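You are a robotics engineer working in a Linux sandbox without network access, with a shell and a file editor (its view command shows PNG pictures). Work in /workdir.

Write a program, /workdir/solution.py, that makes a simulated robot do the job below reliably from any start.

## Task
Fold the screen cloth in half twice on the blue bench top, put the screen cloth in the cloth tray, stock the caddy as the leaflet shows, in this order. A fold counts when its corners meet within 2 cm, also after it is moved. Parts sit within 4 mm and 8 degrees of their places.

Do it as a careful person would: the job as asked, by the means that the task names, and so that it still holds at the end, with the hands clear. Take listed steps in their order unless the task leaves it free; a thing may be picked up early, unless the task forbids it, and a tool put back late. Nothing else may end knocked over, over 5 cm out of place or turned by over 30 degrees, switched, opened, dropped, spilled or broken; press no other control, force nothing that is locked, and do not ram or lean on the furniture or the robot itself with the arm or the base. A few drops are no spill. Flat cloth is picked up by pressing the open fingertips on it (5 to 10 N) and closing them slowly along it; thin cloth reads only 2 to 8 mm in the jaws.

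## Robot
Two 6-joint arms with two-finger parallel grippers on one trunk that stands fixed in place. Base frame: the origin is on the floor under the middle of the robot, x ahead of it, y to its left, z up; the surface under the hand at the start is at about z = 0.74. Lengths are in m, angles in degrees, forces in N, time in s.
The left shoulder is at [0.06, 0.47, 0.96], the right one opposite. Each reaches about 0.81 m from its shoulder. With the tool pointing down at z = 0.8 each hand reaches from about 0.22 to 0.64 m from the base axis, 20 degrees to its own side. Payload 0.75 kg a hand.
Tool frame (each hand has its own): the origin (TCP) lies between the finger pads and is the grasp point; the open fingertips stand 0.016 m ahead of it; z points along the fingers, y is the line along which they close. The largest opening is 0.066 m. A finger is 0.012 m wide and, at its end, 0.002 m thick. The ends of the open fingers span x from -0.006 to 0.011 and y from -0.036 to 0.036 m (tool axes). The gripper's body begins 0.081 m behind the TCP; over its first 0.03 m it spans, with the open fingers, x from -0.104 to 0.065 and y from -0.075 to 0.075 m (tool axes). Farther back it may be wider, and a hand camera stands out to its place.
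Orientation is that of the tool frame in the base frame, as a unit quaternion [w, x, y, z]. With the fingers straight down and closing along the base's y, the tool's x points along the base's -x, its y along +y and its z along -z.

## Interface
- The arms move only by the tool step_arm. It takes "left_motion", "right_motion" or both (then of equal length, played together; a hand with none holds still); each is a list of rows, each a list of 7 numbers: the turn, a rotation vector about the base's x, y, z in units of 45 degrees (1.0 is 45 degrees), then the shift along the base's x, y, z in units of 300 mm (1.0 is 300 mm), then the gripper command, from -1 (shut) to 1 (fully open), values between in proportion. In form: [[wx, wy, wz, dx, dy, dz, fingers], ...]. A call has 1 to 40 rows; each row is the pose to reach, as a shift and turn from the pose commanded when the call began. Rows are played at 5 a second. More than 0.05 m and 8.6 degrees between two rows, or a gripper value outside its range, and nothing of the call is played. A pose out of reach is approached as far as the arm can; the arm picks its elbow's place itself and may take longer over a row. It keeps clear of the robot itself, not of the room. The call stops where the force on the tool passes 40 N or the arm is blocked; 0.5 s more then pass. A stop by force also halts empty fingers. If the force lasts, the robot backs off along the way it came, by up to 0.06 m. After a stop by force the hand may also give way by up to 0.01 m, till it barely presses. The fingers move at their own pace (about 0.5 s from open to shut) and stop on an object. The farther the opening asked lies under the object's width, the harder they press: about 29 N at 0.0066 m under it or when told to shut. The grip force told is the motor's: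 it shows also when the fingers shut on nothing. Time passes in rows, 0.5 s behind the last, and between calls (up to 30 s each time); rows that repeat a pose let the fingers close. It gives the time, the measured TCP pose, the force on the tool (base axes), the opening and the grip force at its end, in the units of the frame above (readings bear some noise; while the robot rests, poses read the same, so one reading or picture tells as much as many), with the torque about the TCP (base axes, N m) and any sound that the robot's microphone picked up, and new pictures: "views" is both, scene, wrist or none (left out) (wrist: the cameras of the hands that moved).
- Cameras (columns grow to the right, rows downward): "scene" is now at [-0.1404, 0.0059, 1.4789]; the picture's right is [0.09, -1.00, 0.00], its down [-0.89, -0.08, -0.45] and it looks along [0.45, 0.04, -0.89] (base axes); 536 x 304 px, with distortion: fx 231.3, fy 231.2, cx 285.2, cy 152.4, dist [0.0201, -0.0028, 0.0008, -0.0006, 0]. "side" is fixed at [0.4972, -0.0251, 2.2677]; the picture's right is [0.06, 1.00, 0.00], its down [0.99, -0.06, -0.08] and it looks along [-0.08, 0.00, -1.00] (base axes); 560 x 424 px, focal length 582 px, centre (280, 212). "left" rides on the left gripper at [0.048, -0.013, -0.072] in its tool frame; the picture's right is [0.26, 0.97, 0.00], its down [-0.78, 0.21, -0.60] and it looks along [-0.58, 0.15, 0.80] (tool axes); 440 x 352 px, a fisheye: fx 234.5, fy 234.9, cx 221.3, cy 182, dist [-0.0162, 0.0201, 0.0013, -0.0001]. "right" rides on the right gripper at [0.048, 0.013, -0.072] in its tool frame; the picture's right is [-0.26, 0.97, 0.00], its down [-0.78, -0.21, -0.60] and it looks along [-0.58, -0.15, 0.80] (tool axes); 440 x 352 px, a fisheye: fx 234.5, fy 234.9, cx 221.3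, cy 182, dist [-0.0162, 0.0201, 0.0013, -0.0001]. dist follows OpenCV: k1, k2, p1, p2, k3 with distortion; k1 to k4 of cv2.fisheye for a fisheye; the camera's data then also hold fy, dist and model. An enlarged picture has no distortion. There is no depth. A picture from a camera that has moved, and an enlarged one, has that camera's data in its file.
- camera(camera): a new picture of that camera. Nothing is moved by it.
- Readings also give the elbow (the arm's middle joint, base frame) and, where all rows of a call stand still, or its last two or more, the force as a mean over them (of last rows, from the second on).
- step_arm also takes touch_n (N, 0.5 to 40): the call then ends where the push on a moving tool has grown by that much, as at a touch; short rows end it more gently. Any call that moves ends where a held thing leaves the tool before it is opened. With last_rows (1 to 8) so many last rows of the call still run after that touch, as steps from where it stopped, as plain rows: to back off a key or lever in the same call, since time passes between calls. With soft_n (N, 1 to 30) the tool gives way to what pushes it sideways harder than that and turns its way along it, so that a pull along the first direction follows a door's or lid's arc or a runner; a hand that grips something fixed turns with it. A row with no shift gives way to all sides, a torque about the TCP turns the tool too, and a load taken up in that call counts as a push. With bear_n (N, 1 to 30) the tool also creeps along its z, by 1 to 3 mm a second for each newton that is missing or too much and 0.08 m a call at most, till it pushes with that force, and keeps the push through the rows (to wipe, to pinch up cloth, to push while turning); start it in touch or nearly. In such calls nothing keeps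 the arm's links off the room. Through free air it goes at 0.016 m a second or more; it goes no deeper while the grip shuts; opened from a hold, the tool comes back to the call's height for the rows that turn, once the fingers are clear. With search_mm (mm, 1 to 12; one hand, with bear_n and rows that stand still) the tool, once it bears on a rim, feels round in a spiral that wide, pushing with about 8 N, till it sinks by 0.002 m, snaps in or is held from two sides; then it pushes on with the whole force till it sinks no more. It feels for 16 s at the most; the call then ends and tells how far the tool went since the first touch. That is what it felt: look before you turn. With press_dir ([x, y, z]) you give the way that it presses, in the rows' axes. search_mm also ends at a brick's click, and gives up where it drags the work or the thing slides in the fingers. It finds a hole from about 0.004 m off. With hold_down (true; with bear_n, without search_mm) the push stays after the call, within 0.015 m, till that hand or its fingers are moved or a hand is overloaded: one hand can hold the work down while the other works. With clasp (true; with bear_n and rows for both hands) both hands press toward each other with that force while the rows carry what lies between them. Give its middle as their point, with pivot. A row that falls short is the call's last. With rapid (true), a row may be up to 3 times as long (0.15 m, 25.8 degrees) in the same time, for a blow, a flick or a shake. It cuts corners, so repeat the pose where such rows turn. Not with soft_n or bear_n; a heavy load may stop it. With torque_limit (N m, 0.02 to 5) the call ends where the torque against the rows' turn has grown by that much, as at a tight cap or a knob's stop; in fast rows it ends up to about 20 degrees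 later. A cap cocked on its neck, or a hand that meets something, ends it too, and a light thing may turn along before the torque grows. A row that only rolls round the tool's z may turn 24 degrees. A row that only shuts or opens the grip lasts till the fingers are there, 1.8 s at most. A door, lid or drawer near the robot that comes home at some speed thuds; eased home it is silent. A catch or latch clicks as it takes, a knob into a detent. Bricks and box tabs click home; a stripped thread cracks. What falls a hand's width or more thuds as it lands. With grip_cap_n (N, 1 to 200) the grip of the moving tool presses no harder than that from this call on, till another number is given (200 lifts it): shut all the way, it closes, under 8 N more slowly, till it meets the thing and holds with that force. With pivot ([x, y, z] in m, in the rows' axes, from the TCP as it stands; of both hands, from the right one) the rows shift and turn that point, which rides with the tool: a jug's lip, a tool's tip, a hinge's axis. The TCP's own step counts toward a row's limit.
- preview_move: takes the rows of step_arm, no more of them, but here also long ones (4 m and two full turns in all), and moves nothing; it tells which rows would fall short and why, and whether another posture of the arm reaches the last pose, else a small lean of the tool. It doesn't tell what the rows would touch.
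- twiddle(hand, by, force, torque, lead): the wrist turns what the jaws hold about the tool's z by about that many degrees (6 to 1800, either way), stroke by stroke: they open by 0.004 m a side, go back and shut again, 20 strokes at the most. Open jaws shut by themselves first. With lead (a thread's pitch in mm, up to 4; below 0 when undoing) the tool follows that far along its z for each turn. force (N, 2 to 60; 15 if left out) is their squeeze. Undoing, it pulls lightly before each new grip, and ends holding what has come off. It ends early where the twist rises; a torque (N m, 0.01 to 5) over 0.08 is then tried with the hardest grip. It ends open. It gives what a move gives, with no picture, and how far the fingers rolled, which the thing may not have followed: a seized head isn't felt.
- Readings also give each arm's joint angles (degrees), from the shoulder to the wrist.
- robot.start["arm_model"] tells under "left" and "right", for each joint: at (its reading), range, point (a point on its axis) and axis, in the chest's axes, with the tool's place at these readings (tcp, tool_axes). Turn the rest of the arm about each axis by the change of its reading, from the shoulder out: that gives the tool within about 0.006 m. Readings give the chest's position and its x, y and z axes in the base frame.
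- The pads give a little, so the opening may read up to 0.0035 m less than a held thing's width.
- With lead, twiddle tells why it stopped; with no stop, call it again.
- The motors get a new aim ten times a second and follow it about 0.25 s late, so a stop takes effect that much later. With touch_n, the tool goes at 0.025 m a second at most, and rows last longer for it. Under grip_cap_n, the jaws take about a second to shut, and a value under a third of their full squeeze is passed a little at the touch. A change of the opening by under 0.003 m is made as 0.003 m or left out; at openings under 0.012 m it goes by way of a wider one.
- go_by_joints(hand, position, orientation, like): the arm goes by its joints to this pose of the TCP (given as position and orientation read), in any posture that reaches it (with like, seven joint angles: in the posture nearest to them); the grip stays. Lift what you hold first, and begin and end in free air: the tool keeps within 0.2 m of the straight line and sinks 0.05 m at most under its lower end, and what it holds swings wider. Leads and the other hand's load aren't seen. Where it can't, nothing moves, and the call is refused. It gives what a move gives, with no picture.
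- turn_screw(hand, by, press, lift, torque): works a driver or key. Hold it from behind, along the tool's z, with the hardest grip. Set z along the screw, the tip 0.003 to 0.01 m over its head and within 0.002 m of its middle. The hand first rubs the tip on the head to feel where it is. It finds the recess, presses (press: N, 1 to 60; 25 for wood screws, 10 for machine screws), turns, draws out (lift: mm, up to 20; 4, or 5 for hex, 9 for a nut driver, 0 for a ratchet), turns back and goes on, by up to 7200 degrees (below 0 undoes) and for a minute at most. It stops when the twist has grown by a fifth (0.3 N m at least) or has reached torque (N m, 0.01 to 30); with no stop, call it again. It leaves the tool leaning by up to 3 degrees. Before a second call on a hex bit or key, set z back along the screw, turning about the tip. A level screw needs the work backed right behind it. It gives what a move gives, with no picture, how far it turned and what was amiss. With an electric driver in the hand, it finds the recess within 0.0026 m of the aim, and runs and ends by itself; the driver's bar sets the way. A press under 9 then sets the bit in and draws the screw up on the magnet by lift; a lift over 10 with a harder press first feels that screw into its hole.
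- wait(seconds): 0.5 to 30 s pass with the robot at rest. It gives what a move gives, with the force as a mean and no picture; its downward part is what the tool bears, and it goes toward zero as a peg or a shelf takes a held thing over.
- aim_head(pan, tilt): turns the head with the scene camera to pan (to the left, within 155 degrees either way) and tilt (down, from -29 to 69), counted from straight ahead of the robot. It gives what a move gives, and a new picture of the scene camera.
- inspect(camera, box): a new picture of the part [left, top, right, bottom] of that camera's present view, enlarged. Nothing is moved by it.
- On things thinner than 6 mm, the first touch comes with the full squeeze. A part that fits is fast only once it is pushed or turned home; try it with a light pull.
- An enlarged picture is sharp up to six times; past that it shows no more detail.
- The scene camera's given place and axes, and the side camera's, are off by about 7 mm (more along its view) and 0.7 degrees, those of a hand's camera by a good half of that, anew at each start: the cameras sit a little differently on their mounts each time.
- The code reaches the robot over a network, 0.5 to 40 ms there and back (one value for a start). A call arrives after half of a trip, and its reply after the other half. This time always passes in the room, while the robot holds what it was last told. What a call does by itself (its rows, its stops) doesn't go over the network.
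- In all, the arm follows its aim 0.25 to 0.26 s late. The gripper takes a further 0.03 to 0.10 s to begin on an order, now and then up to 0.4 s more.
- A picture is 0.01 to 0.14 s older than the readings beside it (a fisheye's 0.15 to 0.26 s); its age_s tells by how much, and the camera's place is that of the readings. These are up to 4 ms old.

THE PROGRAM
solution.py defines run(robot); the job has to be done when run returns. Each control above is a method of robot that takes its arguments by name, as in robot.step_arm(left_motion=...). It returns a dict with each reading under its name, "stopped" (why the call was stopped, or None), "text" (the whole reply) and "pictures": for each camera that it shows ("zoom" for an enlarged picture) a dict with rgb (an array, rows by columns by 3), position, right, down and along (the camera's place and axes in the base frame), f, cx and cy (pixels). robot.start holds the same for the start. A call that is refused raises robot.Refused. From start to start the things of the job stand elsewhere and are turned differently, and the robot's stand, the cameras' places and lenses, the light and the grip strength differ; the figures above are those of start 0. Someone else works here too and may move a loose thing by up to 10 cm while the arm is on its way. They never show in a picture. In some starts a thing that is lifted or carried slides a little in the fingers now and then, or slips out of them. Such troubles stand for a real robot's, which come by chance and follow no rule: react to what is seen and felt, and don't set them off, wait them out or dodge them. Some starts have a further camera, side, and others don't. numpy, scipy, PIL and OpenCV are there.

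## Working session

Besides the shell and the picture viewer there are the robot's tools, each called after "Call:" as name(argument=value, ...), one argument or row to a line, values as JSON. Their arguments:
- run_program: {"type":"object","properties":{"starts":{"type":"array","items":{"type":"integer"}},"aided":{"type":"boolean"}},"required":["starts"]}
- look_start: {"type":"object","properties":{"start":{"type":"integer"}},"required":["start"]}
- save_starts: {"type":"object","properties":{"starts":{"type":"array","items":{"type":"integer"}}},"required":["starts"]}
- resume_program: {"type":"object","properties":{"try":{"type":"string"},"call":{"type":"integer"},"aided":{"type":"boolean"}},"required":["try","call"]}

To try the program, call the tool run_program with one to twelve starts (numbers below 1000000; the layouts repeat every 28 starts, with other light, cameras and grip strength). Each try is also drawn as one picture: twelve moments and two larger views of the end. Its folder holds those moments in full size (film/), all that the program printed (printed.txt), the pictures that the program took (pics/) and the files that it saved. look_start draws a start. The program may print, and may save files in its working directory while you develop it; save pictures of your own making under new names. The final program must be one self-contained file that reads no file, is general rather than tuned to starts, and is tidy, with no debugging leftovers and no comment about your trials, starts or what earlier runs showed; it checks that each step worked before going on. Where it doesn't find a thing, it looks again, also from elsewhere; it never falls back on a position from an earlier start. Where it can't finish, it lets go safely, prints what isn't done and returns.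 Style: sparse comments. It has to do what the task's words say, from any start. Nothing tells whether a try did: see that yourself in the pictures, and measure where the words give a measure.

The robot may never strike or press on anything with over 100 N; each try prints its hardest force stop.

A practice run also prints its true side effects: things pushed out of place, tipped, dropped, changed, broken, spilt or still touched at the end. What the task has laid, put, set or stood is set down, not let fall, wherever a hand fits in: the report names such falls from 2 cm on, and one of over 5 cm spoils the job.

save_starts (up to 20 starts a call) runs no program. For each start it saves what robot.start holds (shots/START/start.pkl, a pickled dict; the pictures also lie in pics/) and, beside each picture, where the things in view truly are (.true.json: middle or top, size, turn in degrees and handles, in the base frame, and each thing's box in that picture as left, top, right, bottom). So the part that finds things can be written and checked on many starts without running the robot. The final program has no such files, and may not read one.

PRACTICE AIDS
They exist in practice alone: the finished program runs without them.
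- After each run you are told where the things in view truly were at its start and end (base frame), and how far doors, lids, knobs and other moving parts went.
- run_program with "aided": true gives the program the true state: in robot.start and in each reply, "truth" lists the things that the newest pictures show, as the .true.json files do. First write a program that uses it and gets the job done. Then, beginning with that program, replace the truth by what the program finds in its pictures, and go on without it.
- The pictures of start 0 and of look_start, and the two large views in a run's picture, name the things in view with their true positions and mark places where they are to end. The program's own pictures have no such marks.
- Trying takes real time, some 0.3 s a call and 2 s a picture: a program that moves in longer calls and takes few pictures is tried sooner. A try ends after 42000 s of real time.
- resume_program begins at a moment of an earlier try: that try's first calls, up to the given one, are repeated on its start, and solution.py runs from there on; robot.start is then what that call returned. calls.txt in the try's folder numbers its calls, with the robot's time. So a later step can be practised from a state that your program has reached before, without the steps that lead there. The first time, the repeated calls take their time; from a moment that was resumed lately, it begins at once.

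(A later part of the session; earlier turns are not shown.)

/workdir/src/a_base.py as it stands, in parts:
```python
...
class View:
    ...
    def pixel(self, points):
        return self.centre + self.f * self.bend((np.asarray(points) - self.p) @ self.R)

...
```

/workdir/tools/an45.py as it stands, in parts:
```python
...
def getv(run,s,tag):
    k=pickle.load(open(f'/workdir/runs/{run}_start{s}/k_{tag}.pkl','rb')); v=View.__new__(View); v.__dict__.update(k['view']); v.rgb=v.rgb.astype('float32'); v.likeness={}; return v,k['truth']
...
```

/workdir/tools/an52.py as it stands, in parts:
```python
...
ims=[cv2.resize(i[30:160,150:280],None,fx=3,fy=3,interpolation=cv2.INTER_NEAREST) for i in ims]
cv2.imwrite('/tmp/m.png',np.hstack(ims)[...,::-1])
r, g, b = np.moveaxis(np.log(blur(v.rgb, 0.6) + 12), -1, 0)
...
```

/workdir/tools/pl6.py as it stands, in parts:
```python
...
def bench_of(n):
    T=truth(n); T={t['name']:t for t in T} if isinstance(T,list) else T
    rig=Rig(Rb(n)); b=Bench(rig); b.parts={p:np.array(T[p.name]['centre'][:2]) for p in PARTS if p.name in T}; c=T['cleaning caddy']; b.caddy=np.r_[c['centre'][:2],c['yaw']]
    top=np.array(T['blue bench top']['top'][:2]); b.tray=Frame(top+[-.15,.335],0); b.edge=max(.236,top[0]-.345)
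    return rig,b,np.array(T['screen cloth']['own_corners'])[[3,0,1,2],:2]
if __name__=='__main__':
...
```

```bash
cd /workdir && cat src/d_bench.py src/e_parts.py
```

```text
PARK = {"left": np.array([0.35, 0.52, 1.04, 0, 0, 0]), "right": np.array([0.32, -0.6, 1.04, 0, 0, 0])}
LOOKOUTS = np.array([[0.27, -0.3, 1.0, 0, -5, 0], [0.33, -0.52, 1.0, 60, 0, 0], [0.36, -0.1, 1.0, -70, 0, 0]])
RIGHT_SIDE = np.array([[0.17, -0.66], [0.74, 0.14]])
LEFT_SIDE = np.array([[0.17, 0.05], [0.72, 0.74]])
TRAY_SIDE, TRAY_TOP = 0.22, BENCH + 0.025


class Frame:
    """Plane axes: u at an angle from the base's x, v to its left."""

    def __init__(self, origin, angle):
        self.origin, self.angle = np.array(origin[:2], float), angle
        self.u = toward(angle)
        self.v = left_of(self.u)

    def xy(self, s, t=0.0):
        return self.origin + np.multiply.outer(s, self.u) + np.multiply.outer(t, self.v)

    def local(self, xy):
        return spun(np.asarray(xy)[..., :2] - self.origin, -self.angle)


def between(a, b, share):
    return Frame(a.origin + (b.origin - a.origin) * share, a.angle + (b.angle - a.angle) * share)


def area(low, high, z=BENCH):
    return block([*low, z], [*high, z], 9)


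def around(xy, half):
    return area(xy - half, xy + half)


def go(rig, paths, gaps=None, **options):
    if not rig.move(paths, gaps, **options):
        raise Failed("an arm was held up on its way")


def park(rig, *hands):
    paths = {}
    for hand in hands:
        pose = rig.pose(hand)
        paths[hand] = [raised(pose, max(0, BENCH + 0.21 - pose[2])), PARK[hand]]
    go(rig, paths, pace=0.04)


def find_tray(view, step=0.002):
    pale = sum(likeness(view, shade) for shade in ("white", "grey")) + yellow(view.rgb)
    plan, xy = plan_view(pale.astype(np.float32), view, *LEFT_SIDE, TRAY_TOP - 0.008, step)
    for outline in cv2.findContours(grown(grown(plan > 0.3, 2), -2).astype(np.uint8), cv2.RETR_EXTERNAL, cv2.CHAIN_APPROX_SIMPLE)[0]:
        middle, sides, angle = cv2.minAreaRect(outline)
        if (np.abs(np.array(sides) * step - TRAY_SIDE - 0.012) < 0.022).all() and cv2.contourArea(outline) > 0.88 * np.prod(sides):
            return Frame(LEFT_SIDE[0] + np.array(middle[::-1]) * step, (45 - angle) % 90 - 45)
    return None


def find_edge(view):
    """From which x on the bench top is seen."""
    plan, xy = plan_view(likeness(view, "bench"), view, (0.17, LEFT_SIDE[0, 1]), (0.4, 0.55), BENCH, 0.002)
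    return xy[((plan > 0.2).mean(1) > 0.3).argmax(), 0, 0]


class Bench:
    """Where the things were last seen; parts holds the feet of those that stand on the bench."""

    def __init__(self, rig):
        self.rig, self.parts, self.seated, self.caddy, self.tray, self.edge = rig, {}, [], None, None, None

    def hole(self, part):
        return at(self.caddy[:2] + spun(part.hole, self.caddy[2]), HOLE_FLOOR)

    def solids(self, but=()):
        caddy = Solid(self.caddy[:2], CADDY_TOP, (0.24, 0.125), angle=self.caddy[2])
        tray = Solid(self.tray.origin, TRAY_TOP, (TRAY_SIDE, TRAY_SIDE), angle=self.tray.angle)
        feet = [(part, foot) for part, foot in self.parts.items() if part not in but] + [(part, self.hole(part)) for part in self.seated]
        return [TRUNK, caddy, tray] + [solid for part, foot in feet for solid in part.solids(foot)]

    def see_tray(self):
        for pan in (0, 25):
            self.rig.aim_head(pan, 50)
            view = self.rig.zoom(area(*LEFT_SIDE))
            self.tray, self.edge = find_tray(view), find_edge(view)
            note("tray", self, view)
            if self.tray is not None:
                return self.rig.aim_head(0, 50)
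        raise Failed("the cloth tray is not to be seen")

    def survey(self, held=None):
        """Finds the caddy and the standing parts, from more sides as long as one is missing."""
        park(self.rig, "right")
        self.rig.aim_head(0, 50)
        views, wanted = [self.rig.zoom(area(*RIGHT_SIDE, BENCH + 0.04))], [part for part in PARTS if part not in self.seated + [held]]
        for pose in LOOKOUTS:
            go(self.rig, {"right": pose}, rest=2, pace=0.04)
            views.append(self.rig.wrist("right"))
            self.caddy, sure = find_caddy(views, *RIGHT_SIDE)
            found = {part: find_standing(part, views, *RIGHT_SIDE, self.solids(PARTS)) for part in wanted}
            self.parts = {part: foot for part, (foot, evidence) in found.items() if evidence > 0.4}
            note("parts", self, sure, found, views)
            if sure > 0.1 - 0.008 * len(self.seated) and len(self.parts) == len(wanted):
                return

    def is_disturbed(self, view):
        """Whether a hand camera sees a standing part away from its place."""
        found = [(find_standing(part, [view], foot[:2] - 0.11, foot[:2] + 0.11, self.solids(PARTS)), foot) for part, foot in self.parts.items()]
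        note("others", " ".join("%.2f/%.0f" % (sure, 1000 * norm(now - foot)) for (now, sure), foot in found))
        return any(sure > 0.6 and norm(now - foot) > 0.03 for (now, sure), foot in found)


def see_cloth(rig):
    """An enlarged picture of the cloth."""
    for pan in (0, 20, -20):
        rig.aim_head(pan, 50)
        whole = rig.scene()
        plan, xy = plan_view(yellow(whole.rgb).astype(np.float32), whole, (0.17, -0.4), (0.8, 0.5), BENCH, 0.005)
        points = xy[largest(plan > 0.5)]
        if len(points) > 400:
            return rig.zoom(area(points.min(0) - 0.04, points.max(0) + 0.04))
    raise Failed("the screen cloth is not to be seen")


def corners_in(rig, view):
    """The spread cloth's corners: far left, near left, near right, far right."""
    corners = quad_corners(*rim_on_bench(rig.calibration.place(view), *cloth_rim(view)))
    if corners is None:
        raise Failed("the screen cloth does not lie spread out")
    return corners


def has_moved(rig, before, now):
    """Whether the cloth's rim, as far as it is seen now, has left its place."""
    (known, known_normals), (points, normals) = (rim_on_bench(rig.calibration.place(view), *cloth_rim(view)) for view in (before, now))
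    return len(points) > 40 and np.mean(cKDTree(np.c_[known, 0.02 * known_normals]).query(np.c_[points, 0.02 * normals])[0] > 0.008) > 0.3


def calibrate(rig, hand, side):
    """Ties a hand to the scene camera by looking at the cloth from four sides."""
    arm = rig.arms[hand]
    for _ in range(3):
        scene, views = see_cloth(rig), []
        middle = corners_in(rig, scene).mean(0)
        for back, aside, z, twist, tilt, roll in ((0.01, 0.19, 0.92, -10, 0, 0), (0.12, 0.16, 0.99, -25, 10, 8),
                                                  (0.13, 0.1, 0.91, 30, 0, -8), (0.19, -0.04, 0.96, -15, 12, 0)):
            out = np.array([max(0.27, middle[0] - back), middle[1] + side * aside]) - arm.shoulder[:2]
            xy = arm.shoulder[:2] + unit(out) * min(norm(out), 0.55)
            go(rig, {hand: np.r_[xy, z, bearing(middle - xy) + side * twist, tilt, side * roll]}, rest=2, pace=0.04)
            views.append(rig.wrist(hand))
        park(rig, hand)
        tips = find_tips(views)
        if tips is not None and not has_moved(rig, scene, rig.zoom(around(middle, 0.25))):
            rig.calibration.add_tips(views[-1], *tips)
            if sum(match_rim(rig, view, scene) for view in views) >= 3:
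                return
    raise Failed(f"the {hand} hand's camera does not agree with the head's")


TRAVEL = BENCH + 0.148
GRIP = 20
TILTS, HEADINGS = np.meshgrid(np.arange(-15, 46, 5.0), np.arange(-160, 161, 10.0), indexing="ij")


def holding(part, foot, heading, tilt):
    return np.r_[foot + UP * part.hold - axes([0, 0, 0, heading, tilt, 0])[:, 0] * PAD_X, heading, tilt, 0]


def postures(bench, part, foot, play):
    """For each tilt, the best pose for holding a standing part, and its merit: its clearance, less tolls."""
    arm = bench.rig.arms["right"]
    angles = np.c_[arm.outward(foot) + HEADINGS.ravel(), -TILTS.ravel()]
    R = Rotation.from_euler("ZY", angles, degrees=True).as_matrix() * [-1, 1, -1]
    tcp = foot + UP * part.hold - R[..., 0] * PAD_X
    points = tcp[:, None] + hand_points("right", part.opening(play)) @ R.transpose(0, 2, 1)
    room = np.full(len(R), 0.012)
    for solid in bench.solids([part]) + [Solid((0, 0), BENCH, (9, 9)), Solid(arm.shoulder, 1.1, radius=0.1)]:
        if solid.distance(at(foot, BENCH)) < 0.16:
            room = np.minimum(room, solid.distance(points).min(1))
    wrist = tcp - R[..., 2] * arm.hand_length - arm.shoulder
    far = np.maximum(norm(wrist), norm(wrist + UP * 0.11)) - (Arm.REACH - 0.004)
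    near = 0.17 - norm(wrist[:, :2])
    droop = np.arctan2(wrist[:, 2], norm(wrist[:, :2])) - np.arccos(np.minimum(norm(wrist) / 0.605, 1))
    straight = (at(unit(wrist[:, :2]) * np.cos(droop)[:, None], np.sin(droop)) * R[..., 2]).sum(1) - 0.93
    toll = 2 * np.maximum(0, np.max([far, near, 0.3 * straight], axis=0))
    merit = (room - toll).reshape(TILTS.shape) - 3e-6 * TILTS ** 2 - 1.2e-7 * HEADINGS ** 2
    return [holding(part, foot, arm.outward(foot) + HEADINGS[0, k], tilt) for k, tilt in zip(merit.argmax(1), TILTS[:, 0])], merit.max(1)


def travel(rig, goal, height, gaps=None):
    """Leads the right hand straight up to a height, and along it till it is over a pose."""
    go(rig, {"right": [raised(pose, max(0, height - pose[2])) for pose in (rig.pose("right"), goal)]}, gaps, rest=2)


def release(rig, gap):
    rig.grip({"right": gap}, rows=2, rest=1, grip_cap_n=200)
    pose = rig.pose("right")
    go(rig, {"right": raised(pose, max(0.005, TRAVEL - pose[2]))}, pace=0.015, rest=2)


def free_spot(bench, part, near, needed=None):
    """A place to stand a part, near a point and clear of the needed points."""
    spots = block([max(bench.edge + 0.04, 0.27), -0.56, BENCH], [0.58, -0.05, BENCH], 0.015)
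    room = [solid.distance(spots) for solid in bench.solids([part])] + [np.full(len(spots), 0.07)]
    if needed is not None:
        room.append(cKDTree(needed[needed[:, 2] < BENCH + part.height + 0.02, :2]).query(spots[:, :2])[0] - 0.01)
    return spots[(np.min(room, axis=0) - 0.03 * norm(spots - near)).argmax()]


class Errand:
    """Taking a part somewhere with the right hand; once it is held, foot and axis place it in the tool's frame."""

    def __init__(self, bench, part):
        self.rig, self.bench, self.part = bench.rig, bench, part
        self.foot = self.axis = self.row = None

    def holds(self):
        return self.foot is not None and self.rig.gap("right") > 0.6 * self.part.opening(0)

    def look(self):
        if not self.holds():
            raise Failed(f"the {self.part.name} slipped out of the hand")
        return self.rig.wrist("right")

    def pick(self, goal):
        rig, part = self.rig, self.part
        if part not in self.bench.parts:
            raise Failed(f"the {part.name} is not to be seen standing")
        near = self.bench.parts[part]
        (poses, here), (_, there) = postures(self.bench, part, near, 0.018), postures(self.bench, part, goal, 0.008)
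        self.row = (np.minimum(here, there) + 0.3 * (here + there)).argmax()
        pose = poses[self.row]
        note("---", part.name, pose[3:5], here[self.row] * 1000, there[self.row] * 1000)
        travel(rig, pose, TRAVEL, {"right": part.opening(0.018)})
        view = rig.wrist("right")
        foot, sure = find_standing(part, [view], near[:2] - 0.03, near[:2] + 0.03)
        note("stand", part, (foot - near) * 1000, sure)
        if sure < 0.4 or norm(foot - near) > 0.025 or self.bench.is_disturbed(view):
            raise Failed(f"the {part.name} or its neighbours do not stay in place")
        foot = at(fit_standing(part, view, foot)[0], BENCH)
        pose = holding(part, foot, *pose[3:5])
        go(rig, {"right": [raised(pose, TRAVEL - pose[2] - 0.008), pose]}, pace=0.014)
        foot, share = fit_standing(part, rig.wrist("right"), foot)
        pose = holding(part, foot, *pose[3:5])
        note("down", part, (pose - rig.pose("right"))[:3] * 1000, share)
        if share < 0.2:
            raise Failed(f"the {part.name} is not between the fingers")
        if norm(pose[:3] - rig.pose("right")[:3]) > 0.002:
            go(rig, {"right": pose}, pace=0.004)
        pose = rig.pose("right")
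        self.foot, self.axis = (foot - pose[:3]) @ axes(pose) * [1, 0, 1], unit(axes(pose)[2] * [1, 0, 1])
        rig.grip({"right": 0.0}, rows=3, rest=2, grip_cap_n=GRIP)
        note("gap", rig.gap("right") * 1000, rig.reading["right_grip_force"])
        del self.bench.parts[part]

    def seen(self, view, slide=0.0, swing=0.0, above=-1.0):
        """The held part's foot and axis by its edges, and the share of them found; the search may begin slid and swung."""
        p, R = view.tool
        axis = turn([0, np.radians(swing), 0]) @ self.axis
        foot = self.foot + self.axis * self.part.hold - axis * (self.part.hold + slide)
        foot, axis, share = fit_part(self.part, view, p + R @ foot, R @ axis, R.T * [[0.002], [0.001], [0.0015]],
                                     R.T[:2] * np.radians([[1.0], [2.0]]), (0.004, 0.002, 0.0012), above)
        return (foot - p) @ R, axis @ R, share

    def has_slid(self, view):
        foot, _, share = self.seen(view, above=0.02)
        note("slid", self.part, (foot - self.foot) * 1000, share)
        return norm(foot - self.foot) > 0.003

    def bring(self, goal):
        """Carries the part over a point and sees how it sits in the hand; gives the pose to leave it in, and the picture."""
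        poses, merits = postures(self.bench, self.part, goal, 0.008)
        if merits[self.row] < -0.006:
            raise Failed(f"there is no room to leave the {self.part.name}")
        travel(self.rig, poses[self.row], BENCH + 0.125 + self.part.hold)
        view = self.look()
        fits = [self.seen(view, slide, swing) for slide in (0, 0.005, 0.01) for swing in (0, -6, 6)]
        best = max(fits, key=lambda fit: fit[2] + 0.1 * (fit is fits[0]))
        note("held", self.part, (best[0] - self.foot) * 1000, np.degrees(view.tool[1] @ best[1])[:2], " ".join("%.0f" % (100 * f[2]) for f in fits))
        self.foot, self.axis, _ = best
        return poses[self.row], view

    def upright(self, foot, like):
        """The pose, near another, in which the held part stands upright on a point."""
        R = axes(like)
        lean = np.cross(R @ self.axis, UP)
        R = turn(lean * np.clip(2 - np.radians(3) / (norm(lean) + 1e-9), 0, 1)) @ R
        return pose_of(foot - R @ self.foot, R)

    def see_hole(self, view, reaches):
        """The middle of the part's ring; None if the caddy is not in its place."""
        holes, shares = fit_caddy(view, self.bench.caddy, reaches)
        note("rings", shares * 100)
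        if np.sort(shares)[-2] < 0.2:
            return None
        angle, shift = rigid_fit(np.array([part.hole for part in PARTS]), holes[:, :2])
        self.bench.caddy = np.r_[shift, angle]
        return holes[PARTS.index(self.part)]

    def enter(self, hole, like):
        """Lines the part up and dips it into its hole; gives the pose reached, or None if something was amiss."""
        rig = self.rig
        go(rig, {"right": [self.upright(hole + UP * height, like) for height in (max(0.03, rig.pose("right")[2] - like[2] - 0.045), 0.01)]}, pace=0.015)
< truncated lines 304-331 >
...lf.foot = None
                release(rig, part.opening(0.008))
                view = rig.wrist("right")
                self.see_hole(view, (0.004, 0.002, 0.0015))
                foot, _, share = fit_part(part, view, bench.hole(part), UP, np.diag([0.001, 0.001, 0.003]), [], (0.004, 0.002, 0.0015), 0.03)
                note("left", part, (foot - bench.hole(part)) * 1000, share, part.evidence([view], bench.hole(part)))
                return bench.seated.append(part)
        raise Failed(f"the {part.name} does not go into its hole")

    def set_down(self, spot):
        pose = self.upright(spot, self.bring(spot)[0])
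        go(self.rig, {"right": [raised(pose, 0.03), raised(pose, 0.006)]}, pace=0.015)
        self.rig.press({"right": pose}, 3)
        self.foot, self.bench.parts[self.part] = None, spot
        release(self.rig, self.part.opening(0.012))

    def set_aside(self, needed):
        spot = free_spot(self.bench, self.part, self.bench.parts.get(self.part, PARK["right"][:3]), needed)
        self.pick(spot)
        self.set_down(spot)

    def persist(self, work, *details):
        """Does the work; where it goes wrong, the hand is freed and it begins again with a new look."""
        for last in (False, False, False, True):
            try:
                return work(self, *details)
            except Failed as trouble:
                note("trouble", self.part, trouble)
                if self.holds():
                    self.set_down(free_spot(self.bench, self.part, self.rig.pose("right")[:3]))
                self.foot = None
                release(self.rig, self.part.opening(0.018))
                if last:
                    raise trouble
                self.bench.survey()
```

```bash
cd /workdir && sed -n 138,182p src/e_parts.py; cat tools/off.py tools/an45.py | head -60; ls runs | tail -50 | tr '\n' ' '
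```

```text
            return None
        angle, shift = rigid_fit(np.array([part.hole for part in PARTS]), holes[:, :2])
        self.bench.caddy = np.r_[shift, angle]
        return holes[PARTS.index(self.part)]

    def enter(self, hole, like):
        """Lines the part up and dips it into its hole; gives the pose reached, or None if something was amiss."""
        rig = self.rig
        go(rig, {"right": [self.upright(hole + UP * height, like) for height in (max(0.03, rig.pose("right")[2] - like[2] - 0.045), 0.01)]}, pace=0.015)
        for height in (0.007, 0.006, None):
            view = self.look()
            hole = self.see_hole(view, (0.004, 0.002, 0.0015))
            if hole is None or self.has_slid(view):
                return None
            off = view.tool[0] + view.tool[1] @ self.foot - hole
            note("over", self.part, off * 1000)
            if norm(off[:2]) < 0.001 or height is None:
                break
            go(rig, {"right": self.upright(hole + UP * height, like)}, pace=0.015)
        pose = self.upright(hole - UP * 0.006, like)
        arrived = rig.move({"right": pose}, pace=0.004) and rig.pose("right")[2] < pose[2] + 0.0025
        note("in", self.part, (rig.pose("right") - pose)[:3] * 1000, rig.reading["right_force"])
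        return pose if arrived and not self.has_slid(self.look()) else None

    def insert(self):
        rig, bench, part = self.rig, self.bench, self.part
        self.pick(bench.hole(part))
        for _ in range(5):
            like, view = self.bring(bench.hole(part))
            hole = self.see_hole(view, (0.008, 0.004, 0.002, 0.0015))
            pose = None if hole is None else self.enter(hole, like)
            if hole is None:
                bench.survey(part)
            elif pose is not None:
                go(rig, {"right": raised(pose, -0.0165)}, pace=0.006)
                note("seat", part, (rig.pose("right") - raised(pose, -0.0165))[:3] * 1000, rig.reading["right_force"])
                self.foot = None
                release(rig, part.opening(0.008))
                view = rig.wrist("right")
                self.see_hole(view, (0.004, 0.002, 0.0015))
                foot, _, share = fit_part(part, view, bench.hole(part), UP, np.diag([0.001, 0.001, 0.003]), [], (0.004, 0.002, 0.0015), 0.03)
                note("left", part, (foot - bench.hole(part)) * 1000, share, part.evidence([view], bench.hole(part)))
                return bench.seated.append(part)
        raise Failed(f"the {part.name} does not go into its hole")

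import sys,pickle,glob,time; sys.path.insert(0,'/workdir/tools')
from tab2 import truth
def load(*extra):
    G={}
    for f in sorted(glob.glob('/workdir/src/[a-z]_*.py'))+list(extra): exec(compile(open(f).read(),f,'exec'),G)
    return G
class Rb:
    def __init__(s,n): s.start=pickle.load(open(f'/workdir/shots/{n}/start.pkl','rb'))
def views(G,run,start):
    K=pickle.load(open(f'/workdir/runs/{run}_start{start}/keep.pkl','rb'))
    for k in K.values():
        v=G['View'].__new__(G['View']); v.__dict__.update(k['view']); v.rgb=v.rgb.astype('float32'); v.likeness={}; k['view']=v
    return K
import sys; sys.path.insert(0,'/workdir/tools')
from off import *; G=load(); globals().update(G)
np.set_printoptions(precision=1,suppress=True,linewidth=200)
def getv(run,s,tag):
    k=pickle.load(open(f'/workdir/runs/{run}_start{s}/k_{tag}.pkl','rb')); v=View.__new__(View); v.__dict__.update(k['view']); v.rgb=v.rgb.astype('float32'); v.likeness={}; return v,k['truth']
if __name__=='__main__':
  for i,p in enumerate(PARTS):
    out=[]
    for s in (0,8,35,54):
        try: v,T=getv('045',s,'p%d_03'%i)
        except Exception: continue
        C=T['cleaning caddy']; cad=np.r_[C['centre'][:2],C['yaw']]; P,R=v.tool
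        held=(R.T@(UP*-p.hold)+[PAD_X,0,0],R[2]*[1,0,1])
        held,sh=see_held(p,v,held); held,sh=see_held(p,v,held); o=''
        for n in (3,4,5):
            v,T=getv('045',s,'p%d_%02d'%(i,n)); P,R=v.tool; t=T[p.name]; C=T['cleaning caddy']
            holes,_=fit_caddy(v,cad,(0.008,0.004,0.002,0.0015)); e=P+R@(held[0]+unit(held[1])*p.height/2)-holes[i]
            tr=np.array(t['centre'])-at(C['centre'][:2]+spun(p.hole,C['yaw']),CADDY_TOP); o+=' %s%d'%(((e-tr)@R*1000),t['tilt'])
        print(p.name[:6],s,o,np.degrees(R@held[1])[:2])
045_start0 045_start35 045_start54 045_start8 046_start0 046_start29 046_start35 046_start8 047_start0 047_start35 047_start54 047_start8 048_start57 048_start58 048_start59 049_start61 049_start62 049_start63 049_start64 049_start65 049_start66 049_start67 049_start68 049_start69 050_start70 050_start71 050_start72 050_start73 051_start74 051_start75 051_start76 051_start77 052_start75 053_start75 054_start77 055_start75 056_start75 057_start75 058_start75 059_start75 060_start77 061_start75 062_start77 063_start74 064_start76 065_start75 066_start75 067_start77 068_start75 069_start77 
```

```bash
cd /workdir; for d in runs/05[2-9]_* runs/06*; do echo $d $(grep -E "^C tray" $d/log.txt | tail -1 | cut -c1-110) $(ls $d | grep -E "^k_.*l.pkl" | tail -1); done
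```

```text
runs/052_start75 C tray #19 (3 3 2) (7 -2 7) (-13 0 13) max 21 top 31 c3 (86 74 4) [97.4 78.4] k_019l.pkl
runs/053_start75 C tray #40 (0 3 1) (1 -6 23) (-4 2 13) max 24 top 28 c3 (113 68 4) k_040l.pkl
runs/054_start77 C tray #41 (0 8 1) (1 3 23) (-3 6 15) max 23 top 34 c3 (112 56 4) k_041l.pkl
runs/055_start75 C tray #44 (3 3 2) (6 -2 7) (-11 0 13) max 18 top 24 c3 (87 69 4) k_044l.pkl
runs/056_start75 C tray #22 (191 -64 24) (203 -18 0) (54 38 2) max 204 top 52 c3 (0 -1 4) k_022l.pkl
runs/057_start75 C tray #25 (1 3 1) (-15 -5 6) (-21 -4 12) max 26 top 26 c3 (99 52 5) k_025l.pkl
runs/058_start75 C tray #19 (1 6 1) (2 4 7) (-8 3 12) max 15 top 24 c3 (65 95 4) k_019l.pkl
runs/059_start75 C tray #28 (3 3 2) (6 -2 7) (-10 -1 13) max 17 top 24 c3 (101 68 4) k_028l.pkl
runs/060_start77 C tray #29 (2 6 1) (1 5 11) (-17 5 14) max 23 top 36 c3 (101 60 4) k_029l.pkl
runs/061_start75 C tray #19 (2 4 2) (5 -1 7) (-7 1 13) max 15 top 22 c3 (78 69 4) k_019l.pkl
runs/062_start77 C tray #20 (0 8 0) (-1 8 11) (-15 7 14) max 22 top 36 c3 (72 66 4) k_020l.pkl
runs/063_start74 C tray #19 (1 6 1) (0 7 12) (-37 23 13) max 45 top 22 c3 (70 70 4) k_019l.pkl
runs/064_start76 C tray #19 (1 5 1) (1 7 9) (-3 6 14) max 16 top 27 c3 (72 54 4) k_019l.pkl
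runs/065_start75 C tray #19 (2 4 2) (6 -0 7) (-6 0 13) max 14 top 23 c3 (71 73 4) k_019l.pkl
runs/066_start75 C tray #10 (3 3 2) (7 -1 5) (-8 1 14) max 18 top 23 c3 (99 69 4) k_018l.pkl
runs/067_start77 C tray #21 (4 5 1) (4 5 9) (-10 6 15) max 20 top 37 c3 (104 63 4) k_021l.pkl
runs/068_start75 C tray #15 (3 3 2) (8 -2 4) (1 -4 14) max 15 top 27 c3 (80 75 4) k_015l.pkl
runs/069_start77 C tray #16 (2 6 1) (3 5 10) (3 -4 12) max 15 top 36 c3 (75 70 4) k_016l.pkl
```

```bash
cd /workdir/tools && cat > an70.py <<'E'
from an45 import *
L=[('052',75,'019l'),('055',75,'044l'),('057',75,'025l'),('058',75,'019l'),('059',75,'028l'),('060',77,'029l'),('061',75,'019l'),('062',77,'020l'),('063',74,'019l'),('064',76,'019l'),('068',75,'015l'),('069',77,'016l')]
ims=[]
for r,s,t in L:
    v,T=getv(r,s,t); Q=np.array(T['screen cloth']['own_corners'])[[3,0,1,2]]
    c=v.pixel(Q[0]); x,y=int(c[0]),int(c[1])
    im=cv2.copyMakeBorder(v.rgb.astype(np.uint8),200,200,200,200,cv2.BORDER_CONSTANT)[y+200-70:y+200+110,x+200-90:x+200+110]
    im=cv2.resize(im,None,fx=2,fy=2,interpolation=cv2.INTER_CUBIC)
    cv2.putText(im,r,(5,20),0,0.6,(255,0,0),2); ims.append(im)
print({k:v for k,v in T['screen cloth'].items()})
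cv2.imwrite('/tmp/m.png',np.vstack([np.hstack(ims[i:i+4]) for i in (0,4,8)])[...,::-1])
E
python3 an70.py
```

```text
{'name': 'screen cloth', 'centre': [0.378, 0.492, 0.75], 'corners': [[0.462, 0.439, 0.746], [0.435, 0.576, 0.757], [0.294, 0.538, 0.751], [0.317, 0.408, 0.752]], 'top_z': 0.776, 'own_corners': [[0.462, 0.439, 0.746], [0.461, 0.438, 0.755], [0.452, 0.438, 0.757], [0.456, 0.441, 0.745]], 'lies_open': 0.25}
```

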